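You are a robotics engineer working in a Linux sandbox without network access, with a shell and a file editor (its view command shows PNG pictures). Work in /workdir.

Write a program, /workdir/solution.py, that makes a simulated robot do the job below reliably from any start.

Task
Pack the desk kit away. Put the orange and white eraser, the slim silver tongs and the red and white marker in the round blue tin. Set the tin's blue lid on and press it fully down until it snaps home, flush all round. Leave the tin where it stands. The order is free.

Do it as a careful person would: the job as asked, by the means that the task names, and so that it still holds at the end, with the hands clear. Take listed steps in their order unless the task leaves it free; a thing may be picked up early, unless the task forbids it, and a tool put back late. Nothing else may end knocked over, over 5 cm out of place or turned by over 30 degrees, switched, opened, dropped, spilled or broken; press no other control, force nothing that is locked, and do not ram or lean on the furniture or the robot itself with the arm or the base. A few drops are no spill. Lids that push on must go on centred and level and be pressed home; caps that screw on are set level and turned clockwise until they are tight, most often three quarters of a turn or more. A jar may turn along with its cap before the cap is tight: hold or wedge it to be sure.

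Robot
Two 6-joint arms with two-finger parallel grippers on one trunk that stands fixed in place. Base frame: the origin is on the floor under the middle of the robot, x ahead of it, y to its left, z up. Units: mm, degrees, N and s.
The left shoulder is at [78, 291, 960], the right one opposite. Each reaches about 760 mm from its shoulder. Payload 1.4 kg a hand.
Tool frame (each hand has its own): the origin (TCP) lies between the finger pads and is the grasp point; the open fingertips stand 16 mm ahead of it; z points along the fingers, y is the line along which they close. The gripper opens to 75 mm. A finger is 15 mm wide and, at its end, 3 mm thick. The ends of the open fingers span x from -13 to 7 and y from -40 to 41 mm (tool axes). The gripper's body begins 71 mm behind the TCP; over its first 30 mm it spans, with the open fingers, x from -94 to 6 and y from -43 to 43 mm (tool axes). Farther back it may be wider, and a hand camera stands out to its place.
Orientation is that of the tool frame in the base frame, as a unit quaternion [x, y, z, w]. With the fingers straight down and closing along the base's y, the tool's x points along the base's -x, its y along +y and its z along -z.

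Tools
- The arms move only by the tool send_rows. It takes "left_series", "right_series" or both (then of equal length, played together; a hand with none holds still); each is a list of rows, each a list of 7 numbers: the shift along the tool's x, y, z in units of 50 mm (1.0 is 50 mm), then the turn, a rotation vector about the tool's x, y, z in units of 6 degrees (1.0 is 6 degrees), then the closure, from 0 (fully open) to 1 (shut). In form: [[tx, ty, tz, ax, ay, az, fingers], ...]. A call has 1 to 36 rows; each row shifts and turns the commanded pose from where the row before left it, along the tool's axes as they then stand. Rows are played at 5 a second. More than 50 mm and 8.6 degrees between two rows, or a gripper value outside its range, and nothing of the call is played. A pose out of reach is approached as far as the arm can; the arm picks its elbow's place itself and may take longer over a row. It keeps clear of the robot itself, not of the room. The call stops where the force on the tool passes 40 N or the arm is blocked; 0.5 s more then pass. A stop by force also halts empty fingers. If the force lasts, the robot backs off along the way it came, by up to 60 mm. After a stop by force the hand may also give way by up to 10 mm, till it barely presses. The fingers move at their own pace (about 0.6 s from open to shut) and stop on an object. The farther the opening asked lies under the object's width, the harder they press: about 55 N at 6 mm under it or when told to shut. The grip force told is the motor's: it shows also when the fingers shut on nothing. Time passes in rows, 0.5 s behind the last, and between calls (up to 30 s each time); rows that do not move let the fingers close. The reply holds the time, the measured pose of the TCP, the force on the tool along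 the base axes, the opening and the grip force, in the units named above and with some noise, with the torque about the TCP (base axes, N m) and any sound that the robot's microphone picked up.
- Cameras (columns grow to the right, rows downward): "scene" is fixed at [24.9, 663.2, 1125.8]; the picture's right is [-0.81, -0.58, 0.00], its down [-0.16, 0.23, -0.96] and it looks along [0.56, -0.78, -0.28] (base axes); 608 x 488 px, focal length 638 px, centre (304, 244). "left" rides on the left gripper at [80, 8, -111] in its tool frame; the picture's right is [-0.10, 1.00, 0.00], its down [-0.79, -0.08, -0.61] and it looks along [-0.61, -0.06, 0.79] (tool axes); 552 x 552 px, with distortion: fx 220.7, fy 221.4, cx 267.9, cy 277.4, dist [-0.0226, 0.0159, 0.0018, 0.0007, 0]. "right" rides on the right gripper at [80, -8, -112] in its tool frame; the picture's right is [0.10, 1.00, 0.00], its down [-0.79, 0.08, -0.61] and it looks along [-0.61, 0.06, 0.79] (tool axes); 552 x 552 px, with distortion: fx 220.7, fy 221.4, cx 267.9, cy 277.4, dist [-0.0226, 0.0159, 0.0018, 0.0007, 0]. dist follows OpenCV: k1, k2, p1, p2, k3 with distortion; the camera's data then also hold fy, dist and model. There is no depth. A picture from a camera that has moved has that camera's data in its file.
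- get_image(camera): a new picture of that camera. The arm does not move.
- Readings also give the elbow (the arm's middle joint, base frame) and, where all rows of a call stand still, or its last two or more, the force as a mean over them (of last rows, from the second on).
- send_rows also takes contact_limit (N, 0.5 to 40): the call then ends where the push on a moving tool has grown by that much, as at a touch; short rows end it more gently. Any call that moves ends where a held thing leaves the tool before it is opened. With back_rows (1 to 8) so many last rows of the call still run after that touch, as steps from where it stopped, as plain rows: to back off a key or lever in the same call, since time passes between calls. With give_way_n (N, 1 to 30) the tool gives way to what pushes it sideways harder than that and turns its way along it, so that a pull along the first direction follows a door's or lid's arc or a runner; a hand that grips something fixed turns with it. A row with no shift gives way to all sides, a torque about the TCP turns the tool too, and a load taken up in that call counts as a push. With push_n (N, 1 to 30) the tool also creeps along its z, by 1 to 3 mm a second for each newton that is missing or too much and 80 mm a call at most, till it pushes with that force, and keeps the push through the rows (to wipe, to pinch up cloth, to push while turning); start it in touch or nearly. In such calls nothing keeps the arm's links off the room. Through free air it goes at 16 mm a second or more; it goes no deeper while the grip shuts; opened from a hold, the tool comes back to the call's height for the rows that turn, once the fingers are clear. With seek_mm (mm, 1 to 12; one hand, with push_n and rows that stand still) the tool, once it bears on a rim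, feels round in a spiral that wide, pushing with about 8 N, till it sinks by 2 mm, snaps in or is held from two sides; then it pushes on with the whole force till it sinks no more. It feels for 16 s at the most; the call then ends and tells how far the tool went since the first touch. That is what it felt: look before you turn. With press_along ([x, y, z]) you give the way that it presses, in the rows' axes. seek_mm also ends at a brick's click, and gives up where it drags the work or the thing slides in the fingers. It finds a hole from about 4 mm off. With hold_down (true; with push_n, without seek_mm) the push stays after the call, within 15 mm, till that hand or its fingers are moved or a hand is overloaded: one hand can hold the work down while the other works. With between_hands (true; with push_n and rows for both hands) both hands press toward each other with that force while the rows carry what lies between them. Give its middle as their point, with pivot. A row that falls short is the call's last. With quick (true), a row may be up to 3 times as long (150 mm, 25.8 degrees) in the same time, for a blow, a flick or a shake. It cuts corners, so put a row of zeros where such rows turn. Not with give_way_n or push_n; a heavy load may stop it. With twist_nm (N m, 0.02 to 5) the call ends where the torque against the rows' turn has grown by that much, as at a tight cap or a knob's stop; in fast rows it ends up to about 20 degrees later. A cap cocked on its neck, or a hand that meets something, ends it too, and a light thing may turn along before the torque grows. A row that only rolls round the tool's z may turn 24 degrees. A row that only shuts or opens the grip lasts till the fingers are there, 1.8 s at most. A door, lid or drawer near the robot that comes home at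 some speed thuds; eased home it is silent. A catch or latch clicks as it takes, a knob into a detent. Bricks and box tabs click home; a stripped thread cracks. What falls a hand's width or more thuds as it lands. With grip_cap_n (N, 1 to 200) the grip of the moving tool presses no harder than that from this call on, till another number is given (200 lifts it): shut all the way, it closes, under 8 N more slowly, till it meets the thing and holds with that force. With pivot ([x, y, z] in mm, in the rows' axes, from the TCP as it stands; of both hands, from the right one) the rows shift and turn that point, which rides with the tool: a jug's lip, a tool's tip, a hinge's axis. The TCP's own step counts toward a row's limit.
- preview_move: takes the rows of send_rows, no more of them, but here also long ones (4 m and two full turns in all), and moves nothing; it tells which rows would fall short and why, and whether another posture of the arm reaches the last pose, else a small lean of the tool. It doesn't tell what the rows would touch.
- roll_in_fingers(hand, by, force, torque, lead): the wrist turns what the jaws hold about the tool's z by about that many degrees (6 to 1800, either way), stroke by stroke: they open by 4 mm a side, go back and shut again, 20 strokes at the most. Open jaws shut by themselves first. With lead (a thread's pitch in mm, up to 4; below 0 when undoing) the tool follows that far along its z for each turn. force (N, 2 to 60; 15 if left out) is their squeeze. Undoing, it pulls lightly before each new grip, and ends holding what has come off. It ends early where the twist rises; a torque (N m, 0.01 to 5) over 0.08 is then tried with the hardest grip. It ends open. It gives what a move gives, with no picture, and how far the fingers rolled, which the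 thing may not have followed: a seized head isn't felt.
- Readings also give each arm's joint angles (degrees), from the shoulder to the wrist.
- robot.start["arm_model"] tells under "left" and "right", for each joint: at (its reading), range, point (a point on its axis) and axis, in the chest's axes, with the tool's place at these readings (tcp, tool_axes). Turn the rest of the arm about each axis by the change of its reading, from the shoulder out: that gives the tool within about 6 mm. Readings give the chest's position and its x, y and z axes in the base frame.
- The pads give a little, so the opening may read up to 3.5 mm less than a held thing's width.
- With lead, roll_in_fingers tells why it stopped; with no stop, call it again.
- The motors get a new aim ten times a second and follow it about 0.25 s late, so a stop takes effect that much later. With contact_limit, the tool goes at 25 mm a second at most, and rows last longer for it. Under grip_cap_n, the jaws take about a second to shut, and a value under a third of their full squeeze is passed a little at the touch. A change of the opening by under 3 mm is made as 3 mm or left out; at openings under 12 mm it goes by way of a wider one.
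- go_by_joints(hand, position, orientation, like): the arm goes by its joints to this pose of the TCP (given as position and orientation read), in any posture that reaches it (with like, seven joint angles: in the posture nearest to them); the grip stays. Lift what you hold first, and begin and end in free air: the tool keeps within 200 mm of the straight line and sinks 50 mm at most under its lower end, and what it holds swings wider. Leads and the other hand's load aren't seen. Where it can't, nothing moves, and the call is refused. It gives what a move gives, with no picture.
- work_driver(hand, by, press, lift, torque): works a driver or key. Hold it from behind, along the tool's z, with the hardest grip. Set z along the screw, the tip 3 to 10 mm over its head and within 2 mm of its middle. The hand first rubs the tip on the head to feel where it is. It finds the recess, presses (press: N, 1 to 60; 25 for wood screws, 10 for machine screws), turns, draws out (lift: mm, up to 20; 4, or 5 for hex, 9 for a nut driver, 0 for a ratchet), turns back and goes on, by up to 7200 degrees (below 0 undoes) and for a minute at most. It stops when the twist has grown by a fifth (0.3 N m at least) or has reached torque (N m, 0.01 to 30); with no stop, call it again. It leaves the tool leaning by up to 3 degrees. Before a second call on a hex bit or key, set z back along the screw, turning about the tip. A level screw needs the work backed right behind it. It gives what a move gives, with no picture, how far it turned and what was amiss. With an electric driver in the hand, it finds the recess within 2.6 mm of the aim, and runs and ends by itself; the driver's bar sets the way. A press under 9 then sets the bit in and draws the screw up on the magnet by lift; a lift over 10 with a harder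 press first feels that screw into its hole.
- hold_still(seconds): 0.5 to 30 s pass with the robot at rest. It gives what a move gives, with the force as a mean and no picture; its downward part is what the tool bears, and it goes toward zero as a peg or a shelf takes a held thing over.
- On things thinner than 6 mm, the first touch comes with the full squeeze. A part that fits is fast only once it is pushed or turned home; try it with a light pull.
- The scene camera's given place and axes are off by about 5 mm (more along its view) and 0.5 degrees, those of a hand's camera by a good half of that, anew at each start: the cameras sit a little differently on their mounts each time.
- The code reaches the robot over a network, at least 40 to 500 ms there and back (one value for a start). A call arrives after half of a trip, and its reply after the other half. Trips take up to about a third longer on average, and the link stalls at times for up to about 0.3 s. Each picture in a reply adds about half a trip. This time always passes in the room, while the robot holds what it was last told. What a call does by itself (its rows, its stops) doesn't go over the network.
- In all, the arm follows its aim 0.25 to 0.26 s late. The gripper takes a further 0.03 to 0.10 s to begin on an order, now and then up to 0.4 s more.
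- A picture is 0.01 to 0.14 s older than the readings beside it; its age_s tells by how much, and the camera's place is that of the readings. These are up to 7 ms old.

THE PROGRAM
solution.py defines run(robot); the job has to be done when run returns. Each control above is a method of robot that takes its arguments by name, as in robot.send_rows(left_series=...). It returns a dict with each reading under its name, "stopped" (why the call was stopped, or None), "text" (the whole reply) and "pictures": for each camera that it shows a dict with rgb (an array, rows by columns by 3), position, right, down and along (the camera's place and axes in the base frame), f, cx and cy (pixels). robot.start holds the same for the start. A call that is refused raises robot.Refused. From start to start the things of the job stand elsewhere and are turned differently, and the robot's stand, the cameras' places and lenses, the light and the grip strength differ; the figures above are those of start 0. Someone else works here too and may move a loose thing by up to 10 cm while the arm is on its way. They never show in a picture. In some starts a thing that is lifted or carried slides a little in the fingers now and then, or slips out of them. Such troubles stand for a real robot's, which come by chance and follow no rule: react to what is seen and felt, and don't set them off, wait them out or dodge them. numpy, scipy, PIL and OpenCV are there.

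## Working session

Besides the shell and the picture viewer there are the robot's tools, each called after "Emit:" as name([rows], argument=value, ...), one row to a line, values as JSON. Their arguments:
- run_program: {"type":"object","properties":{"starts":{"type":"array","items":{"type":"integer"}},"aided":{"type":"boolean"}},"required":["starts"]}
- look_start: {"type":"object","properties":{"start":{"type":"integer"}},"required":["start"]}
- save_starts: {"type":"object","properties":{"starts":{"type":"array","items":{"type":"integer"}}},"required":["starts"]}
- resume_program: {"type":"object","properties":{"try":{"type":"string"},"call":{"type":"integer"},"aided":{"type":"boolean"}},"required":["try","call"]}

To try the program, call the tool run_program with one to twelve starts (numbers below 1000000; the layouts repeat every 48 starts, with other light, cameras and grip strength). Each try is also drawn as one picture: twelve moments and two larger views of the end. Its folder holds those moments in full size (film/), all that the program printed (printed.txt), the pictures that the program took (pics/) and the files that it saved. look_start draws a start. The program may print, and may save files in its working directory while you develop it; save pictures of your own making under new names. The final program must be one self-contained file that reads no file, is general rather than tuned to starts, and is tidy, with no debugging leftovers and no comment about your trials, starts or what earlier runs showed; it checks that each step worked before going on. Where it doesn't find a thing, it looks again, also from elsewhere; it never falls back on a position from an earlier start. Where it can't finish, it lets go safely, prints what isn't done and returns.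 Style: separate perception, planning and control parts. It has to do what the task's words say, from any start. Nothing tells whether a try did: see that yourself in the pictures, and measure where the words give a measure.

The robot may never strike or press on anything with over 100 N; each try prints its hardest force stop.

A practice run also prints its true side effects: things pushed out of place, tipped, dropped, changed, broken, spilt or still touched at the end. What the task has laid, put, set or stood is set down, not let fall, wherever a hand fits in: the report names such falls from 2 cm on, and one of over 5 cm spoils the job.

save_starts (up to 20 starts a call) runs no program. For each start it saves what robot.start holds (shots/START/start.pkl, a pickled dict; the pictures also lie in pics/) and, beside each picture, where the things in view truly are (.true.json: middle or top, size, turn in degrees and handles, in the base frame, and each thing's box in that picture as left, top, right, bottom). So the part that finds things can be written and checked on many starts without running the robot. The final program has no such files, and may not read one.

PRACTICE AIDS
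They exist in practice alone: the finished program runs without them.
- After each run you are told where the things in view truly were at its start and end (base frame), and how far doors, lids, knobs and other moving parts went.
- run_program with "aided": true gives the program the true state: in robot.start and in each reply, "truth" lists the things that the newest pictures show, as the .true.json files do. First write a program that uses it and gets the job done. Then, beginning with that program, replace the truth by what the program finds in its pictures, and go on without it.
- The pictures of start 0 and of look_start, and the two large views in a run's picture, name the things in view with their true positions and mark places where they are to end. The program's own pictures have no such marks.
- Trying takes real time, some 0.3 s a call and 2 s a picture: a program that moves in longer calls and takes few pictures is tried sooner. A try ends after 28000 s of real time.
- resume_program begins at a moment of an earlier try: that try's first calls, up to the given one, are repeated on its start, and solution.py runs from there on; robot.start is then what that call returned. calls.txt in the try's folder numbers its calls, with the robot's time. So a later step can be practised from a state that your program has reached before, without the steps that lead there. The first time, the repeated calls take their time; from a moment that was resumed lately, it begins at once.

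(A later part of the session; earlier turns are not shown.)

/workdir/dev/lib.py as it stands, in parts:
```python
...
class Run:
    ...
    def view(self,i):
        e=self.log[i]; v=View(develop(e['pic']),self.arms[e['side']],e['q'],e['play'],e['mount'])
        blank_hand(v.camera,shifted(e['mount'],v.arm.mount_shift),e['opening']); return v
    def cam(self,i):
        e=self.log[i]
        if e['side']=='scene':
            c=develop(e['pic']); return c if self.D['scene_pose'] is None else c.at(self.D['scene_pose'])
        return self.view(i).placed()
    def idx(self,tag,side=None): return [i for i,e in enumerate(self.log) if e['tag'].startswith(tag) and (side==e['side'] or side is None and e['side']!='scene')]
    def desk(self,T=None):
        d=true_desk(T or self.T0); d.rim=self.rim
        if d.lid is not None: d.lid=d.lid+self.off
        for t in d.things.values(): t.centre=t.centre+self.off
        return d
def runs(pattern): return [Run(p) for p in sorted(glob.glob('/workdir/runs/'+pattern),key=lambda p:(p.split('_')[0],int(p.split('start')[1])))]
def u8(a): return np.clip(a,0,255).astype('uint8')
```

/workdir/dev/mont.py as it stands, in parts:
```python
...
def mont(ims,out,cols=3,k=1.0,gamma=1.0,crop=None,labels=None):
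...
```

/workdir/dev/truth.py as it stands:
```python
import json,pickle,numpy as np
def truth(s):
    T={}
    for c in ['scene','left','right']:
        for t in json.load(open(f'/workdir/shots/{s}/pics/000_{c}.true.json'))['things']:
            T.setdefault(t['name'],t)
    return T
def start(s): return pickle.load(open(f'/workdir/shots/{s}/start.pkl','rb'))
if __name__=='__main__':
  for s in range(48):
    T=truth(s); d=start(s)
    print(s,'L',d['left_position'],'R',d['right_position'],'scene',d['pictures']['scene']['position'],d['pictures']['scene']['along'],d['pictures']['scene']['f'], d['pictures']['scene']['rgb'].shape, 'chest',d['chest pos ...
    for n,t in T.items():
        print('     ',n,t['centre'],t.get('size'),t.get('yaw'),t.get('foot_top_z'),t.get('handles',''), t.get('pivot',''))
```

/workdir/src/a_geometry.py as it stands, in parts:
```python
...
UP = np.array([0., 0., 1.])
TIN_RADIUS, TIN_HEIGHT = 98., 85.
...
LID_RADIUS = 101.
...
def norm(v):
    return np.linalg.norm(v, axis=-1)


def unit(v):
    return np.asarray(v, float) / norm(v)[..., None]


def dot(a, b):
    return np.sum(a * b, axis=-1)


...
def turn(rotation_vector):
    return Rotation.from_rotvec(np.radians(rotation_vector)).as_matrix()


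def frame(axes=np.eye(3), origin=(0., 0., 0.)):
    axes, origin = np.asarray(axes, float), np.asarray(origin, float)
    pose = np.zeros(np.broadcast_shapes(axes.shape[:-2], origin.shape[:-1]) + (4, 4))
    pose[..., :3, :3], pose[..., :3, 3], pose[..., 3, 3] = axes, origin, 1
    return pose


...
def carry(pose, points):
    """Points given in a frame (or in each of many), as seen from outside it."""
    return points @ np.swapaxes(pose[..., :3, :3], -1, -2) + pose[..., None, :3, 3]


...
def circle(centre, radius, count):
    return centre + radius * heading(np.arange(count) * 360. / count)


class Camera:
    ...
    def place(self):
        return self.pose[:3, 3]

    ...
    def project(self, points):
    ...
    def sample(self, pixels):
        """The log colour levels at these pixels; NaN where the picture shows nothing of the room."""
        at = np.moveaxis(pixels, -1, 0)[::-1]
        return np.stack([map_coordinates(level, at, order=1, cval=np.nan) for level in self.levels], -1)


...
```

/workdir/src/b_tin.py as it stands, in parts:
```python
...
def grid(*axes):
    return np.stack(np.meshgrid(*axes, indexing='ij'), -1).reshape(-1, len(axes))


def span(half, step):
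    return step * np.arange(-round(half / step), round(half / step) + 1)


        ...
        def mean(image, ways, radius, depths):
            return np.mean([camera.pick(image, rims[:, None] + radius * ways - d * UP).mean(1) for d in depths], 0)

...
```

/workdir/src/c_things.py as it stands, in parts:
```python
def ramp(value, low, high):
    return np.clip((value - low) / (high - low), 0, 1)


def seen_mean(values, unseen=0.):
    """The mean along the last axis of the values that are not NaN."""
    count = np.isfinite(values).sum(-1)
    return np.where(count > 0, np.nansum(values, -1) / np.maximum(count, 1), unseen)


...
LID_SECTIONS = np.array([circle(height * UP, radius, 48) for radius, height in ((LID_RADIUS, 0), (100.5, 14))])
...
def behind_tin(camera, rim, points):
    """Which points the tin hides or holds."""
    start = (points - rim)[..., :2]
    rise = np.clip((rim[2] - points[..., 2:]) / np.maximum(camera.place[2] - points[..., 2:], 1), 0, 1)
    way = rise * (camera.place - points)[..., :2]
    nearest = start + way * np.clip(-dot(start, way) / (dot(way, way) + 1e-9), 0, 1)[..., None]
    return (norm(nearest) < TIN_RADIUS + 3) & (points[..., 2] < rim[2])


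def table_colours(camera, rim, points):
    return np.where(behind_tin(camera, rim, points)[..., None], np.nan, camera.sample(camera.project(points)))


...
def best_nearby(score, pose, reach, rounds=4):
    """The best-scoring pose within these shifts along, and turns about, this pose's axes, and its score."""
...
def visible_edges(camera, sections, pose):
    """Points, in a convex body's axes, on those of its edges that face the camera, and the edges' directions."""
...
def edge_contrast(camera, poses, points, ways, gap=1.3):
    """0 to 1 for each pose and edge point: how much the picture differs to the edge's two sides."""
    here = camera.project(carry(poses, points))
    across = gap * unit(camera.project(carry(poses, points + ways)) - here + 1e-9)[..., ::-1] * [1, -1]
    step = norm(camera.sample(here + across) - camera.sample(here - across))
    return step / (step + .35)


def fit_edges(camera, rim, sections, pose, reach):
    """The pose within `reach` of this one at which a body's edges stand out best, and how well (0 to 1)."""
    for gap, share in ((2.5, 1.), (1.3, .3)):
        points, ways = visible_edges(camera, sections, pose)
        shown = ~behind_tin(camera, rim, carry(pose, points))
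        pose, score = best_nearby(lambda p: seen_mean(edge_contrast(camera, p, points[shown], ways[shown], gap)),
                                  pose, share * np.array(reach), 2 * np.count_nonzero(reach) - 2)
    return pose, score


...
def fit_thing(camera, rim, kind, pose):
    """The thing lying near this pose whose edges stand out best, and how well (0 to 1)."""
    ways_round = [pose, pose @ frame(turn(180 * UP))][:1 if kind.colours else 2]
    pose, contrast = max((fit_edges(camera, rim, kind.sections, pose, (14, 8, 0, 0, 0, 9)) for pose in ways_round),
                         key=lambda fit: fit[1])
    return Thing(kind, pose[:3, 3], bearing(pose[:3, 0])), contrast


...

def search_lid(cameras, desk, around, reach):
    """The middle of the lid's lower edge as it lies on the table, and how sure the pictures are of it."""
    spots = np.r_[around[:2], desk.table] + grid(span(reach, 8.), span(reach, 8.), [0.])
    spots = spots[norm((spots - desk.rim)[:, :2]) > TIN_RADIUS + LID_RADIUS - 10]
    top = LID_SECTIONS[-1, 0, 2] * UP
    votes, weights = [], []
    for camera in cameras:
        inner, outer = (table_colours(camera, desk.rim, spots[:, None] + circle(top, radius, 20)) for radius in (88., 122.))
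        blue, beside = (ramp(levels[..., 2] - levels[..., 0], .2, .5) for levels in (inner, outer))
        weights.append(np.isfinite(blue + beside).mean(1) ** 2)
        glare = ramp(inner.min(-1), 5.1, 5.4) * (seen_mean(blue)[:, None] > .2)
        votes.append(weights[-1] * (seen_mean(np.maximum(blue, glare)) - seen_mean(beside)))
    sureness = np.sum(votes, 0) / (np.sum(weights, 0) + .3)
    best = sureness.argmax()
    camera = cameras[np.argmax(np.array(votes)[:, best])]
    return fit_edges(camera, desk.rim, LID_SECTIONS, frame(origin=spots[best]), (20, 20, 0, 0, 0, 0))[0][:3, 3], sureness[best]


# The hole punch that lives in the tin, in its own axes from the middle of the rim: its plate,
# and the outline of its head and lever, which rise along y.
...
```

```bash
cd /workdir && for s in 3 4 6 7 20 35 36 40 41 47; do echo == $s; grep -E "truth (held|over|set|near)|left the|slipped|inside" runs/018_start$s/printed.txt | sed -e 's/true-model(out,left,up)//; s/stopped in row/row/; s/; the commanded.*//' | cut -c1-130; done | head -190
```

```text
== 3
[126]    truth held marker  [-2.5 -0.2 -2.8] tilt 1 model tilt 0.6 z [770.0, 789.0]
[132]    truth over marker  [-2.7 -4.7 -2.2] tilt 16 model tilt 16.04 z [824.0, 873.0]
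[138]    truth set marker  [-1.9 -3.9 -1.7] tilt 16 model tilt 16.51 z [758.0, 807.0]
[154]    inside marker pen [ -7.5 -57.8 -61. ] yaw -7.0 tilt 137 [725.0, 772.0] (seen)
[179]    truth held eraser  [-0.6 -3.5  0.2] tilt 0 model tilt 1.88 z [772.0, 784.0]
[185]    truth over eraser  [-0.7  1.8  1.3] tilt 4 model tilt 6.4 z [834.0, 849.0]
[192]    truth set eraser  [-0.2  0.6  1.4] tilt 4 model tilt 6.4 z [776.0, 791.0]
[207]    inside marker pen [ -7.5 -57.8 -61. ] yaw -7.0 tilt 137 [724.0, 773.0] (seen)
[207]    inside eraser [ -3.1 -78.9 -70. ] yaw 1.0 tilt 90 [729.0, 751.0] (seen)
[231]    truth held tongs  [-7.4 -0.3 -4. ] tilt 2 model tilt 1.65 z [771.0, 775.0]
[235]    truth over tongs  [-5.3 -4.5 -5.2] tilt 25 model tilt 24.02 z [825.0, 850.0]
[240]    truth set tongs  [-5.7 -4.8 -1.9] tilt 25 model tilt 24.32 z [762.0, 782.0]
[256]    inside marker pen [ -7.5 -57.8 -61. ] yaw -7.0 tilt 137 [724.0, 773.0] (seen)
[256]    inside eraser [ -3.1 -78.9 -70. ] yaw 1.0 tilt 90 [729.0, 751.0] (seen)
[256]    inside stamp tongs [-15.  -38.6 -42. ] yaw -96.0 tilt 0 [767.0, 770.0] (seen)
[275]    truth held lid  [ -2.3   3.1 -37.4] tilt 0 model tilt 0.38 z [725.0, 759.0] rel tin [ -53. -238.] tin moved [0. 0.]
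   !! 276.1 row 1 (right hand): the held thing left the tool
lid: it slipped out of the fingers
[322]    truth held lid  [-1.2  2.5 -1.9] tilt 1 model tilt 1.33 z [751.0, 790.0] rel tin [ -60. -237.] tin moved [0. 0.]
[326]    truth over lid  [-1.5 -0.8 -1.2] tilt 1 model tilt 1.33 z [829.0, 867.0] rel tin [-11.  -6.] tin moved [0. 0.]
[331]    truth near lid  [-1.3  0.  -2.2] tilt 4 model tilt 3.9 z [817.0, 867.0] rel tin [-8. -3.] tin moved [0. 0.]
== 4
[146]    truth held marker  [-0.1 -4.1 -6.2] tilt 155 model tilt 1.37 z [762.0, 787.0]
[151]    truth over marker  [-2.5 -4.8 -5.7] tilt 147 model tilt 8.37 z [815.0, 858.0]
[158]    truth set marker  [-1.9 -4.5 -5.2] tilt 149 model tilt 6.68 z [763.0, 799.0]
[174]    inside marker pen [  2.5 -57.1 -60. ] yaw -174.0 tilt 14 [727.0, 774.0] (seen)
[200]    truth held eraser  [ 0.1 -1.   1.9] tilt 1 model tilt 1.05 z [771.0, 783.0]
[206]    truth over eraser  [1.  0.5 1.2] tilt 9 model tilt 8.65 z [832.0, 850.0]
[211]    truth set eraser  [1.4 0.8 1.7] tilt 9 model tilt 8.46 z [774.0, 792.0]
[226]    inside marker pen [  2.5 -57.1 -60. ] yaw -174.0 tilt 14 [727.0, 774.0] (seen)
[226]    inside eraser [  7.9 -42.2 -37. ] yaw 0.0 tilt 0 [767.0, 779.0] (seen)
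[250]    truth held tongs  [-0.4 -0.3  1.2] tilt 0 model tilt 0.68 z [774.0, 777.0]
[255]    truth over tongs  [-1.1 -0.5  1.2] tilt 6 model tilt 5.88 z [833.0, 846.0]
[261]    truth set tongs  [-0.2 -0.3  2. ] tilt 7 model tilt 6.83 z [775.0, 791.0]
[278]    inside marker pen [  2.5 -57.1 -60. ] yaw -174.0 tilt 14 [727.0, 774.0] (seen)
[278]    inside eraser [ 10.9 -43.3 -37. ] yaw 0.0 tilt 0 [767.0, 779.0] (seen)
[278]    inside stamp tongs [  7.  -38.2 -30. ] yaw 86.0 tilt 0 [779.0, 781.0] (seen)
[296]    truth held lid  [-0.5  2.4 -1.7] tilt 1 model tilt 1.01 z [758.0, 796.0] rel tin [ -52. -241.] tin moved [0. 0.]
[300]    truth over lid  [-0.6 -0.  -1.8] tilt 1 model tilt 0.73 z [829.0, 867.0] rel tin [-9. -6.] tin moved [0. 0.]
[304]    truth near lid  [-0.5  0.1 -2.7] tilt 4 model tilt 3.78 z [814.0, 864.0] rel tin [-7. -3.] tin moved [0. 0.]
== 6
[146]    truth held marker  [-2.9 -0.8 -1.9] tilt 3 model tilt 0.36 z [767.0, 787.0]
[153]    truth over marker  [-2.2 -0.7  0.5] tilt 8 model tilt 5.86 z [828.0, 859.0]
[160]    truth set marker  [-2.5  0.4  0.6] tilt 7 model tilt 5.45 z [766.0, 796.0]
[178]    inside marker pen [  0.  -38.2 -34. ] yaw 135.0 tilt 0 [767.0, 785.0] (seen)
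[201]    truth held eraser  [ 0.9 -1.8  1.2] tilt 0 model tilt 1.92 z [774.0, 786.0]
[208]    truth over eraser  [-0.9 -1.9  1. ] tilt 7 model tilt 8.63 z [833.0, 851.0]
[214]    truth set eraser  [ 0.1 -1.7  1.8] tilt 6 model tilt 7.86 z [783.0, 799.0]
[232]    inside marker pen [ -7.1 -59.4 -59. ] yaw 126.0 tilt 111 [725.0, 776.0] (seen)
[232]    inside eraser [ 31.1 -59.4 -54. ] yaw 130.0 tilt 157 [741.0, 772.0] (seen)
[250]    truth held tongs  [-6.2 -2.  -1.2] tilt 2 model tilt 1.24 z [771.0, 774.0]
[256]    truth over tongs  [-5.2 -0.9 -0.5] tilt 4 model tilt 3.26 z [828.0, 839.0]
[262]    truth set tongs  [-4.6 -0.8 -0.2] tilt 3 model tilt 2.98 z [770.0, 779.0]
[281]    inside marker pen [ -7.1 -59.4 -59. ] yaw 126.0 tilt 111 [725.0, 776.0] (seen)
[281]    inside eraser [ 31.1 -59.4 -54. ] yaw 130.0 tilt 157 [741.0, 772.0] (seen)
[281]    inside stamp tongs [  0.7 -38.9 -42. ] yaw 47.0 tilt 0 [767.0, 770.0] (seen)
   !! 304.2 row 5 (right hand): the held thing left the tool
lid: it slipped out of the fingers
   !! 357.6 row 4 (right hand): the held thing left the tool
lid: it slipped out of the fingers
[411]    truth held lid  [ 0.4  0.  -1.5] tilt 0 model tilt 0.47 z [762.0, 798.0] rel tin [-207. -137.] tin moved [0. 0.]
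[416]    truth over lid  [ 0.1 -1.  -1.6] tilt 0 model tilt 0.22 z [833.0, 869.0] rel tin [-10.  -3.] tin moved [0. 0.]
[421]    truth near lid  [-0.2  0.  -1.9] tilt 4 model tilt 4.59 z [813.0, 867.0] rel tin [-6. -3.] tin moved [0. 0.]
== 7
[126]    truth held marker  [-3.6 -3.2 -2. ] tilt 1 model tilt 0.33 z [769.0, 788.0]
[132]    truth over marker  [-3.1 -0.9 -3.1] tilt 21 model tilt 22.85 z [827.0, 880.0]
[138]    truth set marker  [-2.5 -0.5 -3.5] tilt 22 model tilt 23.38 z [756.0, 809.0]
[156]    inside marker pen [ -2. -38. -34.] yaw 178.0 tilt 18 [764.0, 787.0] (seen)
[180]    truth held eraser  [-0.9 -0.5  2.1] tilt 1 model tilt 0.22 z [772.0, 785.0]
[186]    truth over eraser  [0.5 0.5 1.5] tilt 5 model tilt 2.61 z [832.0, 848.0]
[192]    truth set eraser  [-0.2  0.2  1.9] tilt 4 model tilt 0.87 z [783.0, 797.0]
[207]    inside marker pen [ -1.5 -57.  -57. ] yaw 180.0 tilt 59 [740.0, 767.0] (seen)
[207]    inside eraser [ -7.9 -73.8 -70. ] yaw 177.0 tilt 90 [729.0, 751.0] (seen)
[229]    truth held tongs  [-1.   1.2  0.9] tilt 0 model tilt 0.86 z [771.0, 774.0]
[234]    truth over tongs  [-1.3 -0.3 -0.8] tilt 15 model tilt 15.33 z [829.0, 852.0]
[240]    truth set tongs  [-1.2 -1.4  0. ] tilt 16 model tilt 15.89 z [760.0, 784.0]
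[258]    inside marker pen [ -1.5 -57.  -57. ] yaw 180.0 tilt 59 [740.0, 767.0] (seen)
[258]    inside eraser [ -7.9 -73.8 -70. ] yaw 177.0 tilt 90 [729.0, 751.0] (seen)
[258]    inside stamp tongs [-17.  -37.6 -42. ] yaw -98.0 tilt 0 [767.0, 770.0] (seen)
[276]    truth held lid  [-5.4  3.  -0.7] tilt 1 model tilt 1.31 z [755.0, 794.0] rel tin [ -55. -239.] tin moved [0. 0.]
[280]    truth over lid  [-2.7 -0.1  0.3] tilt 1 model tilt 1.04 z [829.0, 867.0] rel tin [-13.  -4.] tin moved [0. 0.]
[284]    truth near lid  [-3.6 -0.5 -0.4] tilt 4 model tilt 4.18 z [817.0, 866.0] rel tin [-11.  -4.] tin moved [0. 0.]
== 20
[119]    truth held marker  [-0.9  1.6 -5.4] tilt 12 model tilt 0.39 z [766.0, 788.0]
[125]    truth over marker  [-1.5 -5.6 -3.5] tilt 40 model tilt 28.61 z [815.0, 850.0]
[132]    truth set marker  [-1.1 -4.6 -3.5] tilt 41 model tilt 29.28 z [761.0, 793.0]
[147]    inside marker pen [ -7.5 -58.8 -59. ] yaw 172.0 tilt 98 [728.0, 774.0] (seen)
[168]    truth held eraser  [-0.4 -0.5  0.1] tilt 0 model tilt 0.33 z [773.0, 785.0]
[173]    truth over eraser  [-1.2  3.2 -0.7] tilt 14 model tilt 13.73 z [836.0, 855.0]
[179]    truth set eraser  [-0.3  3.6 -0.6] tilt 15 model tilt 15.58 z [777.0, 798.0]
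[192]    inside marker pen [ -6.5 -58.8 -59. ] yaw 173.0 tilt 96 [727.0, 774.0] (seen)
[192]    inside eraser [ -2.1 -81.  -70. ] yaw 180.0 tilt 90 [729.0, 751.0] (seen)
[209]    truth held tongs  [ 2.3 -0.4  1.4] tilt 0 model tilt 0.46 z [773.0, 775.0]
[214]    truth over tongs  [2.  0.6 0.9] tilt 7 model tilt 8.02 z [830.0, 845.0]
[219]    truth set tongs  [2.8 0.7 0.8] tilt 8 model tilt 8.2 z [764.0, 778.0]
[234]    inside marker pen [ -6.5 -58.8 -59. ] yaw 173.0 tilt 96 [727.0, 774.0] (seen)
[234]    inside eraser [ -2.1 -81.  -70. ] yaw 180.0 tilt 90 [729.0, 751.0] (seen)
[234]    inside stamp tongs [ -5.  -36.9 -42. ] yaw -96.0 tilt 0 [767.0, 770.0] (seen)
[252]    truth held lid  [-1.8  2.  -1.9] tilt 1 model tilt 1.27 z [753.0, 792.0] rel tin [ -54. -241.] tin moved [0. 0.]
[256]    truth over lid  [ 0.1 -0.5 -3.2] tilt 2 model tilt 1.54 z [821.0, 863.0] rel tin [-11.  -6.] tin moved [0. 0.]
[260]    truth near lid  [ 0.1  1.  -3.9] tilt 5 model tilt 4.19 z [808.0, 863.0] rel tin [-7. -2.] tin moved [0. 0.]
== 35
[136]    truth held marker  [-4.3 -3.8 -5.2] tilt 17 model tilt 0.21 z [763.0, 787.0]
[142]    truth over marker  [-2.6  0.  -5.2] tilt 18 model tilt 16.42 z [826.0, 883.0]
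[149]    truth set marker  [-2.  -0.6 -4.4] tilt 18 model tilt 17.57 z [756.0, 814.0]
[166]    inside marker pen [ -7.6 -59.8 -60. ] yaw 172.0 tilt 136 [726.0, 775.0] (seen)
[224]    truth held eraser  [-1.4  2.3  0.4] tilt 5 model tilt 0.64 z [772.0, 786.0]
[229]    truth over eraser  [0.5 1.6 0.6] tilt 20 model tilt 16.46 z [847.0, 878.0]
[236]    truth set eraser  [1.1 1.  1.1] tilt 20 model tilt 16.68 z [768.0, 800.0]
[254]    inside marker pen [ -7.6 -59.8 -60. ] yaw 172.0 tilt 136 [726.0, 775.0] (seen)
[254]    inside eraser [-17.2 -45.6 -37. ] yaw 175.0 tilt 7 [765.0, 780.0] (seen)
[276]    truth held tongs  [-3.7 -1.1  1.1] tilt 0 model tilt 0.39 z [771.0, 774.0]
[282]    truth over tongs  [-3.8  0.5  1.8] tilt 22 model tilt 21.66 z [833.0, 866.0]
[288]    truth set tongs  [-3.7  0.6  1.9] tilt 22 model tilt 22.14 z [769.0, 803.0]
[305]    inside marker pen [ -7.6 -59.8 -60. ] yaw 172.0 tilt 136 [725.0, 775.0] (seen)
[305]    inside eraser [ -9.9 -73.8 -70. ] yaw 175.0 tilt 90 [729.0, 751.0] (seen)
[305]    inside stamp tongs [-21.3 -48.5 -47. ] yaw 176.0 tilt 90 [745.0, 780.0] (seen)
[329]    truth held lid  [-0.1  1.6 -0.1] tilt 2 model tilt 2.48 z [745.0, 788.0] rel tin [ -58. -241.] tin moved [0. 0.]
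[334]    truth over lid  [-2.1  1.2 -1.7] tilt 2 model tilt 2.07 z [820.0, 863.0] rel tin [-34. -14.] tin moved [0. 0.]
[339]    truth near lid  [-5.7  1.6 -1.6] tilt 3 model tilt 3.38 z [811.0, 859.0] rel tin [-15.  -5.] tin moved [0. 0.]
== 36
   !! 127.0 row 5 (left hand): the held thing left the tool
marker: it slipped out of the fingers
[160]    truth held marker  [ 3.9  5.8 -4.5] tilt 5 model tilt 0.53 z [771.0, 791.0]
[166]    truth over marker  [-5.6  2.3 -4.9] tilt 17 model tilt 12.35 z [821.0, 857.0]
[171]    truth set marker  [-4.7  1.6 -4.2] tilt 18 model tilt 13.45 z [762.0, 794.0]
[188]    inside marker pen [ -7.  -39.8 -34. ] yaw 177.0 tilt 18 [765.0, 788.0] (seen)
[207]    truth held eraser  [ 0.2 -1.2  2.5] tilt 5 model tilt 1.06 z [773.0, 787.0]
[213]    truth over eraser  [2.2 0.8 2.4] tilt 8 model tilt 3.22 z [826.0, 842.0]
[218]    truth set eraser  [2.3 1.3 3.3] tilt 8 model tilt 5.39 z [783.0, 802.0]
[235]    inside marker pen [ -7.  -39.8 -34. ] yaw 177.0 tilt 18 [765.0, 788.0] (seen)
[235]    inside eraser [  3.1 -73.1 -70. ] yaw -2.0 tilt 90 [729.0, 751.0] (seen)
[251]    truth held tongs  [-3.1 -3.   1.7] tilt 0 model tilt 0.77 z [773.0, 776.0]
[256]    truth over tongs  [-1.8 -2.3  1.6] tilt 5 model tilt 5.44 z [833.0, 846.0]
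[262]    truth set tongs  [-1.3 -1.6  2.9] tilt 5 model tilt 5.98 z [782.0, 796.0]
[280]    inside marker pen [ -2.5 -58.  -58. ] yaw 178.0 tilt 141 [737.0, 768.0] (seen)
[280]    inside eraser [  3.1 -73.1 -70. ] yaw -2.0 tilt 90 [729.0, 751.0] (seen)
[280]    inside stamp tongs [  7.  -38.2 -42. ] yaw -90.0 tilt 0 [767.0, 770.0] (seen)
[299]    truth held lid  [-2.8  1.6 -1.4] tilt 2 model tilt 1.48 z [754.0, 794.0] rel tin [ -58. -240.] tin moved [0. 0.]
[304]    truth over lid  [-1.7 -0.2 -1.2] tilt 1 model tilt 1.34 z [827.0, 865.0] rel tin [-13.  -5.] tin moved [0. 0.]
[307]    truth near lid  [-1.3 -0.7 -0.8] tilt 4 model tilt 3.49 z [814.0, 863.0] rel tin [-8. -4.] tin moved [0. 0.]
== 40
[119]    truth held marker  [-3.6 -2.1 -3.9] tilt 3 model tilt 0.34 z [766.0, 786.0]
[125]    truth over marker  [-1.1 -0.4 -4.1] tilt 23 model tilt 24.95 z [846.0, 908.0]
[130]    truth set marker  [-0.8 -0.4 -3.8] tilt 24 model tilt 25.83 z [757.0, 821.0]
[146]    inside marker pen [ -4.  -36.9 -34. ] yaw 180.0 tilt 18 [764.0, 787.0] (seen)
[173]    truth held eraser  [-1.5 -3.1  0.8] tilt 3 model tilt 0.28 z [772.0, 785.0]
[178]    truth over eraser  [-1.2  1.   0.1] tilt 12 model tilt 11.9 z [826.0, 850.0]
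[182]    truth set eraser  [-1.5  2.4  1.6] tilt 14 model tilt 14.79 z [785.0, 811.0]
[196]    inside marker pen [ -6.5 -56.8 -58. ] yaw 174.0 tilt 50 [730.0, 774.0] (seen)
[196]    inside eraser [ -1. -78. -70.] yaw -176.0 tilt 90 [729.0, 751.0] (seen)
[218]    truth held tongs  [-1.9 -1.1 -0.5] tilt 1 model tilt 1.45 z [772.0, 776.0]
[224]    truth over tongs  [-2.7 -1.2 -0. ] tilt 10 model tilt 10.45 z [832.0, 853.0]
[229]    truth set tongs  [-1.9 -0.7  0. ] tilt 11 model tilt 10.89 z [782.0, 804.0]
[243]    inside marker pen [ -6.5 -56.8 -58. ] yaw 174.0 tilt 50 [730.0, 774.0] (seen)
[243]    inside eraser [ -1. -78. -70.] yaw -176.0 tilt 90 [729.0, 751.0] (seen)
[243]    inside stamp tongs [-49.5 -17.7 -55. ] yaw -108.0 tilt 69 [729.0, 781.0] (seen)
[263]    truth held lid  [ 0.5  2.9 -1.7] tilt 2 model tilt 2.22 z [744.0, 786.0] rel tin [ -57. -240.] tin moved [0. 0.]
[267]    truth over lid  [-2.1  0.8 -1.1] tilt 2 model tilt 1.51 z [823.0, 862.0] rel tin [-14.  -2.] tin moved [0. 0.]
[272]    truth near lid  [-1.5  1.7 -2. ] tilt 3 model tilt 3.18 z [815.0, 861.0] rel tin [-10.  -2.] tin moved [0. 0.]
== 41
[139]    truth held marker  [-0.7 -3.  -1.5] tilt 0 model tilt 0.13 z [770.0, 789.0]
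[146]    truth over marker  [ 0.4 -0.4  0.4] tilt 22 model tilt 22.16 z [837.0, 896.0]
[152]    truth set marker  [ 1.1 -1.2  0.7] tilt 22 model tilt 22.36 z [754.0, 814.0]
[170]    inside marker pen [ -9. -57. -60.] yaw -10.0 tilt 150 [724.0, 775.0] (seen)
[198]    truth held eraser  [0.5 2.  0.6] tilt 1 model tilt 0.62 z [772.0, 785.0]
[204]    truth over eraser  [ 0.4 -1.2  0.4] tilt 19 model tilt 19.58 z [833.0, 862.0]
[210]    truth set eraser  [ 1.1 -1.9  1.7] tilt 19 model tilt 20.19 z [771.0, 801.0]
[228]    inside marker pen [ -9. -57. -60.] yaw -10.0 tilt 150 [725.0, 775.0] (seen)
[228]    inside eraser [-26. -71. -70.] yaw 161.0 tilt 90 [729.0, 751.0] (seen)
[250]    truth held tongs  [-0.   0.2  2.9] tilt 1 model tilt 1.42 z [773.0, 776.0]
[256]    truth over tongs  [-0.5  0.9  2.3] tilt 23 model tilt 21.75 z [839.0, 873.0]
[262]    truth set tongs  [-0.5 -0.5  2.8] tilt 23 model tilt 21.78 z [761.0, 795.0]
[280]    inside marker pen [ -9. -57. -60.] yaw -10.0 tilt 150 [725.0, 775.0] (seen)
[280]    inside eraser [-26. -71. -70.] yaw 161.0 tilt 90 [729.0, 751.0] (seen)
[280]    inside stamp tongs [-18. -40. -42.] yaw 85.0 tilt 0 [767.0, 770.0] (seen)
[301]    truth held lid  [-1.6  2.4 -0.5] tilt 2 model tilt 1.87 z [748.0, 788.0] rel tin [ -58. -240.] tin moved [0. 0.]
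[306]    truth over lid  [-3.   1.7 -1.2] tilt 1 model tilt 1.27 z [827.0, 866.0] rel tin [-26.  -7.] tin moved [0. 0.]
[309]    truth near lid  [-2.   2.5 -1.5] tilt 4 model tilt 4.07 z [815.0, 863.0] rel tin [-12.  -1.] tin moved [0. 0.]
== 47
[143]    truth held marker  [ 2.7 -5.8 -0.3] tilt 112 model tilt 0.07 z [768.0, 794.0]
[149]    truth over marker  [-0.2 -1.4  0.7] tilt 98 model tilt 17.95 z [824.0, 873.0]
[157]    truth set marker  [ 0.4 -2.   0.5] tilt 97 model tilt 18.96 z [759.0, 809.0]
[173]    inside marker pen [ -0.5 -57.  -59. ] yaw -178.0 tilt 101 [739.0, 763.0] (seen)
[190]    truth held eraser  [ 0.4 -0.9 -1.6] tilt 1 model tilt 0.77 z [773.0, 785.0]
[195]    truth over eraser  [-2.2 -1.9 -0.8] tilt 10 model tilt 9.89 z [825.0, 847.0]
[201]    truth set eraser  [-0.5 -3.1 -0.3] tilt 11 model tilt 10.76 z [772.0, 796.0]
[216]    inside marker pen [ -0.5 -57.  -59. ] yaw -178.0 tilt 101 [739.0, 763.0] (seen)
[216]    inside eraser [-20.  -74.5 -58. ] yaw -12.0 tilt 59 [729.0, 774.0] (seen)
```

```bash
cd /workdir && cat dev/mont.py && cat > dev/t71.py <<'E'
exec(open('/workdir/dev/lib.py').read())
ims=[];labs=[]
for n in ('018_start3','018_start36','018_start40'):
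    R=Run(n)
    for t in ('inside tongs','hover lid','over lid','closed'):
        i=R.idx(t)[-1]; ims.append(u8(R.view(i).camera.rgb)); labs.append(f'{n[9:]} {t}')
mont(ims,'pics/t71.png',4,0.8,labels=labs)
E
python3 dev/t71.py
```

```text
import sys,cv2,numpy as np
def mont(ims,out,cols=3,k=1.0,gamma=1.0,crop=None,labels=None):
    L=[]
    for i,a in enumerate(ims):
        if isinstance(a,str): 
            lab=a.split('/')[-1]; a=cv2.imread(a)
        else: lab=str(i); a=np.ascontiguousarray(a[...,::-1])
        if labels: lab=labels[i]
        if crop: a=a[crop[1]:crop[3],crop[0]:crop[2]]
        a=(255*(a/255.)**gamma).astype('uint8')
        a=cv2.resize(a,None,fx=k,fy=k,interpolation=cv2.INTER_CUBIC if k>1 else cv2.INTER_AREA)
        cv2.putText(a,lab,(4,14),0,0.45,(0,255,0),1); L.append(a)
    h=max(a.shape[0] for a in L); w=max(a.shape[1] for a in L)
    im=np.zeros((h*((len(L)+cols-1)//cols),w*cols,3),'uint8')
    for i,a in enumerate(L): im[h*(i//cols):h*(i//cols)+a.shape[0],w*(i%cols):w*(i%cols)+a.shape[1]]=a
    cv2.imwrite(out,im)
```

View /workdir/pics/t71.png

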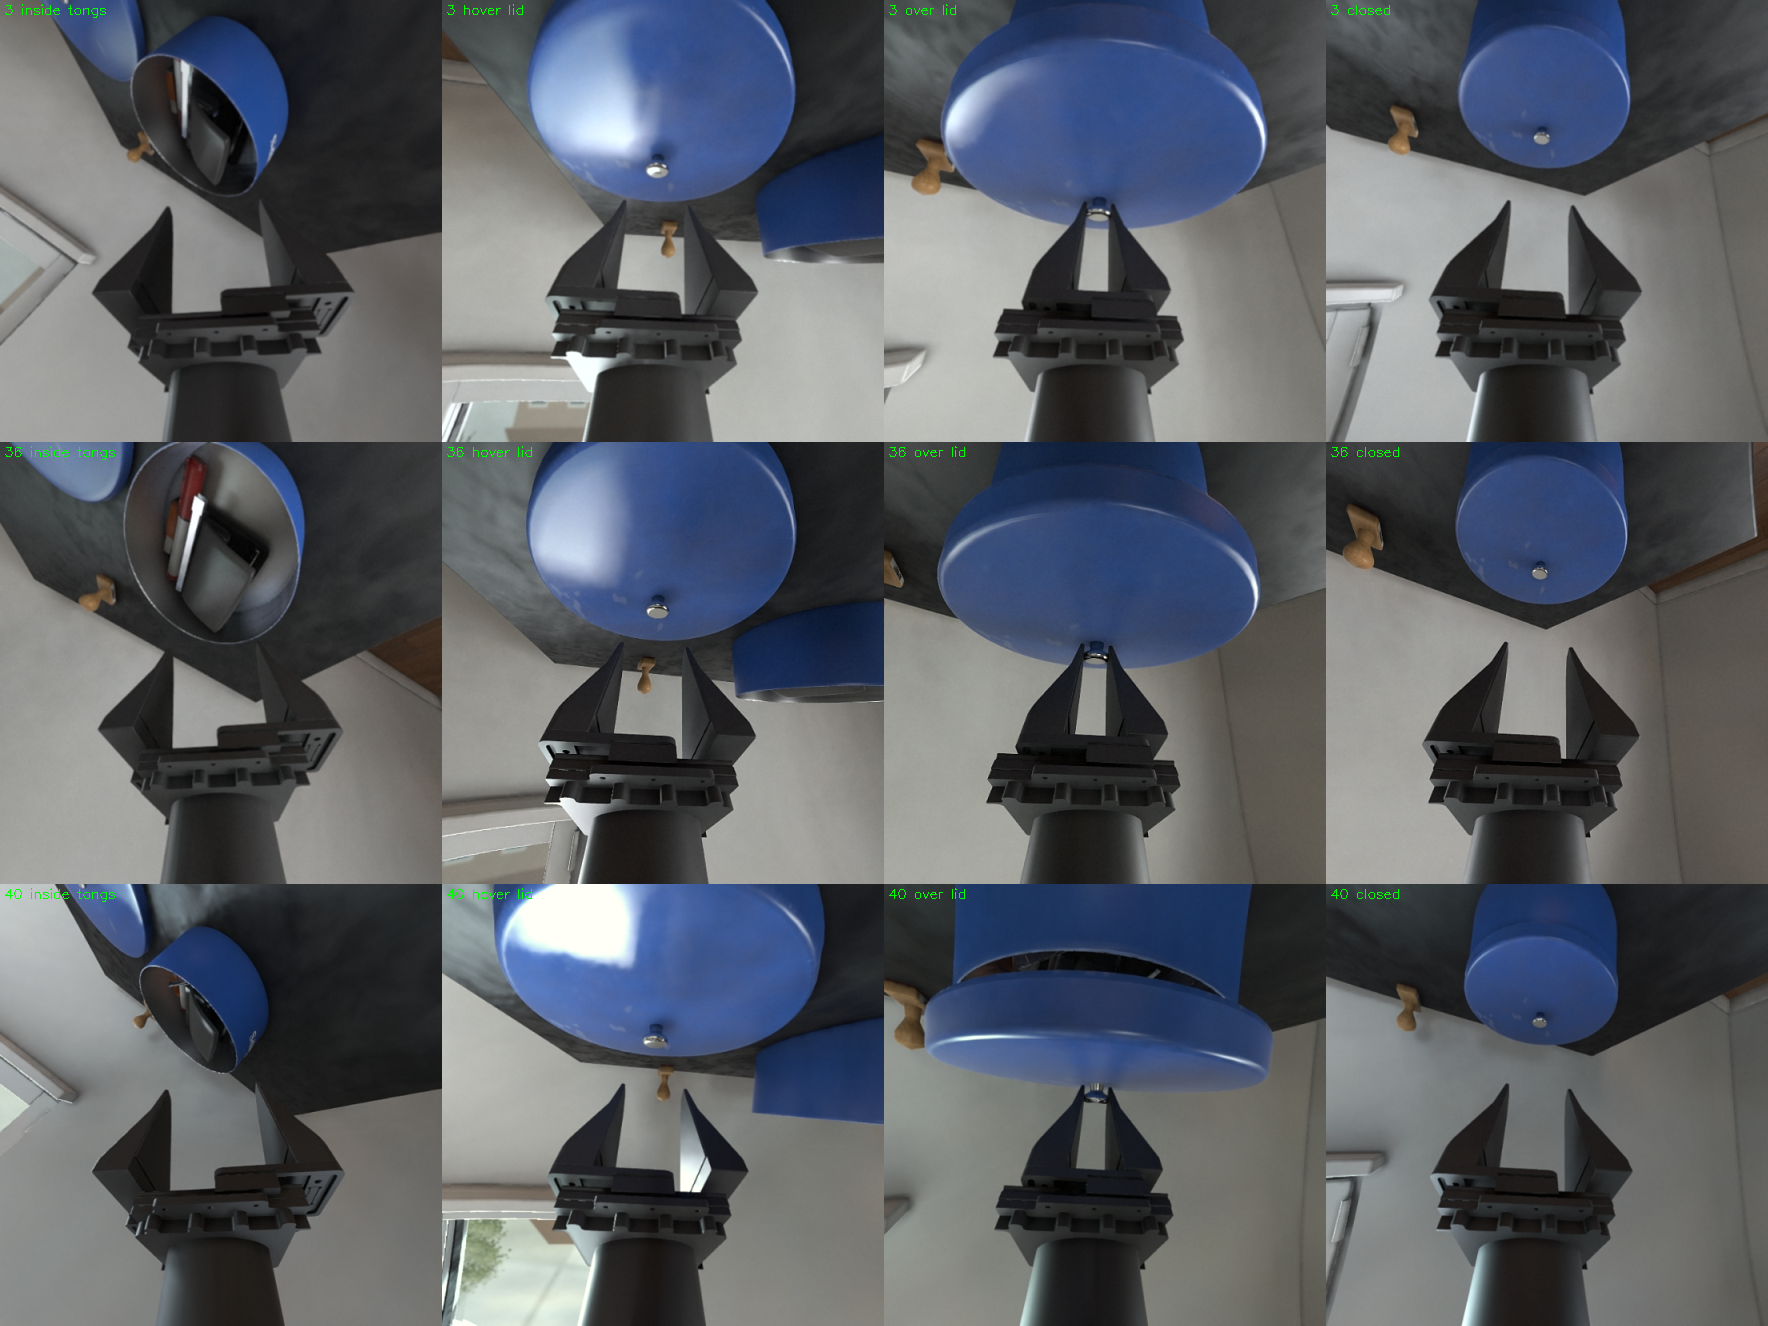

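```bash
cd /workdir
cp -r src src_bak_0920 && python3 - <<'E'
import re
p='src/c_things.py'; s=open(p).read()
s=s.replace('''def fit_edges(camera, rim, sections, pose, reach):
    """The pose within `reach` of this one at which a body's edges stand out best, and how well (0 to 1)."""
    for gap, share in ((2.5, 1.), (1.3, .3)):
        points, ways = visible_edges(camera, sections, pose)
        shown = ~behind_tin(camera, rim, carry(pose, points))
        pose, score = best_nearby(lambda p: seen_mean(edge_contrast(camera, p, points[shown], ways[shown], gap)),
                                  pose, share * np.array(reach), 2 * np.count_nonzero(reach) - 2)
    return pose, score
''','''def fit_edges(cameras, rim, sections, pose, reach):
    """The pose within `reach` of this one at which a body's edges stand out best, and how well (0 to 1)."""
    def shown_edges(camera):
        points, ways = visible_edges(camera, sections, pose)
        shown = ~behind_tin(camera, rim, carry(pose, points))
        return points[shown], ways[shown]

    def contrast(poses):
        return seen_mean(np.hstack([edge_contrast(camera, poses, *edge, gap) for camera, edge in zip(cameras, edges)]))

    for gap, share in ((2.5, 1.), (1.3, .3)):
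        edges = [shown_edges(camera) for camera in cameras]
        pose, score = best_nearby(contrast, pose, share * np.array(reach), 2 * np.count_nonzero(reach) - 2)
    return pose, score
''')
s=s.replace("fit_edges(camera, rim, kind.sections, pose, (14","fit_edges([camera], rim, kind.sections, pose, (14")
s=s.replace("return (norm(nearest) < TIN_RADIUS + 3) &","return (norm(nearest) < TIN_RADIUS + 1) &")
a=s.index('def search_lid'); b=s.index('# The hole punch that lives')
s=s[:a]+'''def lid_poses(desk, around, reach):
    """The ways the lid may lie near a place: flat on the table, on top of the tin, or leaning on it."""
    spots = around * [1, 1, 0] + grid(span(reach, 8.), span(reach, 8.), [0.])
    away = spots - desk.rim * [1, 1, 0]
    distance = norm(away)
    poses = [frame(origin=spots[distance > TIN_RADIUS + LID_RADIUS - 10] + desk.table * UP),
             frame(origin=spots[distance < TIN_RADIUS + 10] + (desk.rim[2] - 8) * UP)]
    for tilt in np.radians(np.arange(8., 60., 7.)):
        foot = distance + LID_RADIUS * np.cos(tilt) - TIN_RADIUS
        gap = foot - min(TIN_HEIGHT / np.tan(tilt), 2 * LID_RADIUS * np.cos(tilt))
        leans = (gap > -45) & (gap < 12) & (distance > 70)
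        axes = turn(np.degrees(tilt) * np.cross(UP, unit(away[leans])).reshape(-1, 3)) if leans.any() else np.eye(3)
        poses.append(frame(axes, spots[leans] + (desk.table + LID_RADIUS * np.sin(tilt)) * UP))
    return np.concatenate(poses)


def on_tin_wall(camera, rim, points):
    """Which points show in front of the tin's outer wall."""
    rays = points - camera.place
    rays = rays / np.minimum(rays[..., 2:], -1e-6)
    top, foot = ((camera.place + rays * (height - camera.place[2]) - rim)[..., :2] for height in (rim[2], rim[2] - TIN_HEIGHT))
    way = foot - top
    nearest = top + way * np.clip(-dot(top, way) / (dot(way, way) + 1e-9), 0, 1)[..., None]
    return (norm(nearest) < TIN_RADIUS + 4) & (norm(top) > TIN_RADIUS - 4)


def search_lid(cameras, desk, poses):
    """The best of these poses for the middle of the lid's lower edge, and how sure the pictures are of it."""
    inner, outer = (carry(poses, circle(LID_SECTIONS[-1, 0, 2] * UP, radius, 20)) for radius in (88., 122.))
    votes, weights = 0., .3
    for camera in cameras:
        on, off = table_colours(camera, desk.rim, inner), table_colours(camera, desk.rim, outer)
        blue, beside = (ramp(levels[..., 2] - levels[..., 0], .2, .5) for levels in (on, off))
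        beside[on_tin_wall(camera, desk.rim, outer)] = np.nan
        glare = ramp(on.min(-1), 5.1, 5.4) * (seen_mean(blue)[:, None] > .2)
        weight = np.isfinite(blue).mean(1) * np.isfinite(beside).mean(1)
        votes, weights = votes + weight * (seen_mean(np.maximum(blue, glare)) - seen_mean(beside)), weights + weight
    return poses[(votes / weights).argmax()], (votes / weights).max()


def fit_lid(cameras, desk, lid):
    """The lid's pose near this one by its edges, however it leans."""
    return fit_edges(cameras, desk.rim, LID_SECTIONS, lid, (14, 14, 14, 9, 9, 0))[0]


def recheck_lid(camera, desk, lid):
    """The lid's pose as a picture from close by shows it, or None unless it lies about where it did."""
    rough, sureness = search_lid([camera], desk, lid @ frame(origin=grid(span(100, 5.), span(100, 5.), [0.])))
    seen, contrast = fit_edges([camera], desk.rim, LID_SECTIONS, rough, (22, 22, 0, 0, 0, 0))
    note('recheck lid', sureness, contrast, (rough - lid)[:3, 3], (seen - lid)[:3, 3])
    return seen if sureness > .3 and norm((seen - lid)[:3, 3]) < 14 else None


'''+s[b:]
open(p,'w').write(s)
E
cat > dev/t72.py <<'E'
exec(open('/workdir/dev/lib.py').read())
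def note(*a): print('     ',*[np.round(x,2) for x in a[1:]])
for R in runs('018_*'):
    if R.s in (2,5): continue
    d=R.desk(); 
    cams=[R.cam(i) for i in R.idx('survey')]
    t=time.time(); p,s=search_lid(cams,d,lid_poses(d,d.rim,450)); t1=time.time()-t
    f=fit_lid(cams,d,p)
    print(R.name,'survey',round(s,2),p[:3,3]-d.lid,'tilt',np.degrees(np.arccos(p[2,2])).round(1),'fit',f[:3,3]-d.lid,np.degrees(np.arccos(f[2,2])).round(1),round(t1,1),round(time.time()-t,1))
    for i in R.idx('hover lid'):
        T=R.log[i]['truth']['lid']; lid=frame(origin=np.r_[T['centre'][:2],725]+R.off)
        recheck_lid(R.cam(i),d,lid)
E
python3 dev/t72.py
```

```text
018_start3 survey 0.77 [2. 8. 0.] tilt 0.0 fit [-0.8 -1.7 -0.8] 1.7 2.4 3.9
      0.65 0.5 [  0. -15.   0.] [ 0.5 -0.9  0. ]
      0.65 0.51 [  0. -15.   0.] [ 0.6 -1.5  0. ]
018_start4 survey 0.74 [2. 8. 0.] tilt 0.0 fit [ 2.2 -0.6 -3.6] 4.0 2.3 4.0
      0.7 0.59 [  5. -10.   0.] [ 1.6 -2.3  0. ]
018_start6 survey 0.75 [-3. -1.  0.] tilt 0.0 fit [-1.1 -1.1  1.2] 0.7 2.1 3.3
      0.59 0.6 [ 0. 10.  0.] [0.1 0.1 0. ]
      0.62 0.58 [-5. 10.  0.] [0.2 0.  0. ]
      0.62 0.58 [  0. -10.   0.] [ 0.2 -0.   0. ]
018_start7 survey 0.69 [-6.  8.  0.] tilt 0.0 fit [ 1.9 -0.5 -0.8] 1.2 1.5 2.5
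      0.68 0.53 [15.  5.  0.] [ 5.5 -1.4  0. ]
018_start20 survey 0.76 [-6.  8.  0.] tilt 0.0 fit [ 1. -1. -1.] 1.5 1.6 2.7
      0.65 0.59 [5. 5. 0.] [ 2.8 -2.   0. ]
018_start35 survey 0.82 [-6.  8.  0.] tilt 0.0 fit [-0.2  1.   1. ] 0.5 2.3 4.0
      0.67 0.62 [  5. -15.   0.] [ 1.1 -2.3  0. ]
018_start36 survey 0.74 [2. 8. 0.] tilt 0.0 fit [ 2.7 -0.1 -3.9] 3.1 2.3 4.0
      0.64 0.58 [10. -5.  0.] [ 2.8 -1.7  0. ]
018_start40 survey 0.86 [-14.   8.   0.] tilt 0.0 fit [-3.7  1.1  1.7] 1.5 2.1 3.6
      0.66 0.51 [5. 0. 0.] [ 0.4 -0.9  0. ]
018_start41 survey 0.85 [-6.  8.  0.] tilt 0.0 fit [-2.1  0.8  2.3] 0.8 2.3 3.9
      0.56 0.51 [  0. -10.   0.] [ 1.6 -0.7  0. ]
018_start47 survey 0.77 [-14.   0.   0.] tilt 0.0 fit [ 3.4 -1.3  0.9] 1.1 2.3 3.7
      0.41 0.35 [15.  0.  0.] [7.8 2.  0. ]
      0.41 0.38 [15.  0.  0.] [ 7.3 -0.3  0. ]
```

```bash
cd /workdir && cat > dev/t73.py <<'E'
exec(open('/workdir/dev/lib.py').read())
def area(cam,rim,test,thr=.6):
    steps=span(90,2.); sp=rim+grid(steps,steps,[0.]); ins=norm((sp-rim)[:,:2])<90
    v=np.nan_to_num(test(cam.sample(cam.project(sp))))*ins
    m=(v>thr).astype(np.uint8).reshape(len(steps),-1)
    m=cv2.morphologyEx(m,cv2.MORPH_OPEN,np.ones((2,2),np.uint8))
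    return int(m.sum()*4)
for R in runs('01[78]_*'):
    if R.s in (2,5) and R.name[:3]=='018': continue
    print(R.name)
    for nm,test in (('red',redness),('orange',orangeness)):
        print('   ',nm,*[(t,[area(R.cam(i),R.rim,test) for i in R.idx(t)[:8]]) for t in ('cal','inside marker','inside eraser','inside tongs')])
E
python3 dev/t73.py
```

```text
017_start1
    red ('cal', [0, 0, 0, 0, 0, 0, 0, 0]) ('inside marker', [1016, 1156]) ('inside eraser', [256, 352]) ('inside tongs', [36, 64])
    orange ('cal', [0, 0, 0, 0, 0, 0, 0, 0]) ('inside marker', [0, 0]) ('inside eraser', [656, 660]) ('inside tongs', [540, 584])
017_start2
    red ('cal', [0, 0, 0, 0, 0, 0, 0, 0]) ('inside marker', [1048, 908]) ('inside eraser', []) ('inside tongs', [288, 436])
    orange ('cal', [0, 0, 0, 0, 0, 0, 0, 0]) ('inside marker', [0, 0]) ('inside eraser', []) ('inside tongs', [0, 0])
018_start3
    red ('cal', [0, 0, 0, 0, 0, 0, 0, 0]) ('inside marker', [240, 232]) ('inside eraser', [420, 440]) ('inside tongs', [16, 0])
    orange ('cal', [0, 0, 0, 0, 0, 0, 0, 0]) ('inside marker', [0, 0]) ('inside eraser', [352, 292]) ('inside tongs', [704, 324])
018_start4
    red ('cal', [0, 0, 0, 0, 0, 0, 0, 0]) ('inside marker', [984, 660]) ('inside eraser', [572, 496]) ('inside tongs', [520, 512])
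    orange ('cal', [0, 0, 0, 0, 0, 0, 0, 0]) ('inside marker', [0, 0]) ('inside eraser', [748, 712]) ('inside tongs', [520, 492])
018_start6
    red ('cal', [0, 0, 0, 0, 0, 0, 0, 0]) ('inside marker', [868, 808]) ('inside eraser', [544, 452]) ('inside tongs', [428, 432])
    orange ('cal', [0, 0, 0, 0, 0, 0, 0, 0]) ('inside marker', [0, 0]) ('inside eraser', [1756, 1220]) ('inside tongs', [992, 1108])
018_start7
    red ('cal', [0, 0, 0, 0, 0, 0, 0, 0]) ('inside marker', [1128, 1012]) ('inside eraser', [496, 424]) ('inside tongs', [140, 80])
    orange ('cal', [0, 0, 0, 0, 0, 0, 0, 0]) ('inside marker', [0, 0]) ('inside eraser', [284, 300]) ('inside tongs', [212, 208])
018_start20
    red ('cal', [0, 0, 0, 0, 0, 0, 0, 0]) ('inside marker', [664, 420]) ('inside eraser', [688, 420]) ('inside tongs', [344, 376])
    orange ('cal', [0, 0, 0, 0, 0, 0, 0, 0]) ('inside marker', [0, 0]) ('inside eraser', [1104, 712]) ('inside tongs', [1004, 660])
018_start35
    red ('cal', [0, 0, 0, 0, 0, 0, 0, 0]) ('inside marker', [412, 116]) ('inside eraser', [168, 0]) ('inside tongs', [164, 68])
    orange ('cal', [0, 0, 0, 0, 0, 0, 0, 0]) ('inside marker', [0, 0]) ('inside eraser', [1052, 900]) ('inside tongs', [1016, 300])
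018_start36
    red ('cal', [0, 0, 0, 0, 0, 0, 0, 0]) ('inside marker', [904, 848]) ('inside eraser', [936, 876]) ('inside tongs', [436, 584])
    orange ('cal', [0, 0, 0, 0, 0, 0, 0, 0]) ('inside marker', [0, 0]) ('inside eraser', [224, 272]) ('inside tongs', [280, 252])
018_start40
    red ('cal', [0, 0, 0, 0, 0, 0, 0, 0]) ('inside marker', [808, 544]) ('inside eraser', [24, 56]) ('inside tongs', [112, 0])
    orange ('cal', [0, 0, 0, 0, 0, 0, 0, 0]) ('inside marker', [0, 0]) ('inside eraser', [92, 0]) ('inside tongs', [1468, 180])
018_start41
    red ('cal', [0, 0, 0, 0, 0, 0, 0, 0]) ('inside marker', [220, 200]) ('inside eraser', [228, 220]) ('inside tongs', [0, 16])
    orange ('cal', [0, 0, 0, 0, 0, 0, 0, 0]) ('inside marker', [0, 0]) ('inside eraser', [236, 156]) ('inside tongs', [160, 148])
018_start47
    red ('cal', [0, 0, 0, 0, 0, 0, 0, 0]) ('inside marker', [568, 352]) ('inside eraser', [600, 368]) ('inside tongs', [276, 204])
    orange ('cal', [0, 0, 0, 0, 0, 0, 0, 0]) ('inside marker', [0, 0]) ('inside eraser', [468, 288]) ('inside tongs', [448, 284])
```

```bash
cd /workdir && cat > dev/t74.py <<'E'
exec(open('/workdir/dev/lib.py').read())
steps=span(90,1.5); G=grid(steps,steps,[0.])
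def flat(cam,rim):
    sp=rim-40*UP+G
    ray=sp-cam.place; top=cam.place+ray*((rim[2]-cam.place[2])/ray[:,2:])
    lv=cam.sample(cam.project(sp)).mean(-1)
    lv[(norm((top-rim)[:,:2])>92)|(norm(G)>92)]=np.nan
    return lv.reshape(len(steps),-1).astype(np.float32)
ims=[]
for R in runs('01[78]_*'):
    if R.s in (2,5): continue
    out=[]
    for a,b in zip(R.idx('inside eraser')[:2],R.idx('inside tongs')[:2]):
        A,B=flat(R.cam(a),R.rim),flat(R.cam(b),R.rim)
        B=B-np.nanmedian(B-A)
        d=B-cv2.dilate(np.nan_to_num(A,nan=9),np.ones((5,5),np.uint8))
        out.append(int((np.nan_to_num(d)>.25).sum()*2.25))
        ims+=[u8(np.dstack([np.nan_to_num(x-2.6)*85]*3)) for x in (A,B)]+[u8(np.dstack([np.nan_to_num(d)*400]*3))]
    print(R.name,out,[R.log[i]['side'] for i in R.idx('inside eraser')[:1]+R.idx('inside tongs')[:1]])
mont(ims,'pics/t74.png',12,1.2)
E
python3 dev/t74.py
```

```text
017_start1 [4754, 5548] ['right', 'left']
018_start3 [4351, 3213] ['right', 'left']
018_start4 [5078, 5492] ['right', 'left']
018_start6 [1138, 1172] ['left', 'left']
018_start7 [4407, 4131] ['right', 'left']
018_start20 [1370, 1219] ['left', 'left']
018_start35 [351, 45] ['left', 'left']
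018_start36 [747, 1028] ['left', 'left']
018_start40 [1658, 1134] ['right', 'left']
018_start41 [1662, 1172] ['left', 'left']
018_start47 [560, 645] ['left', 'left']
```

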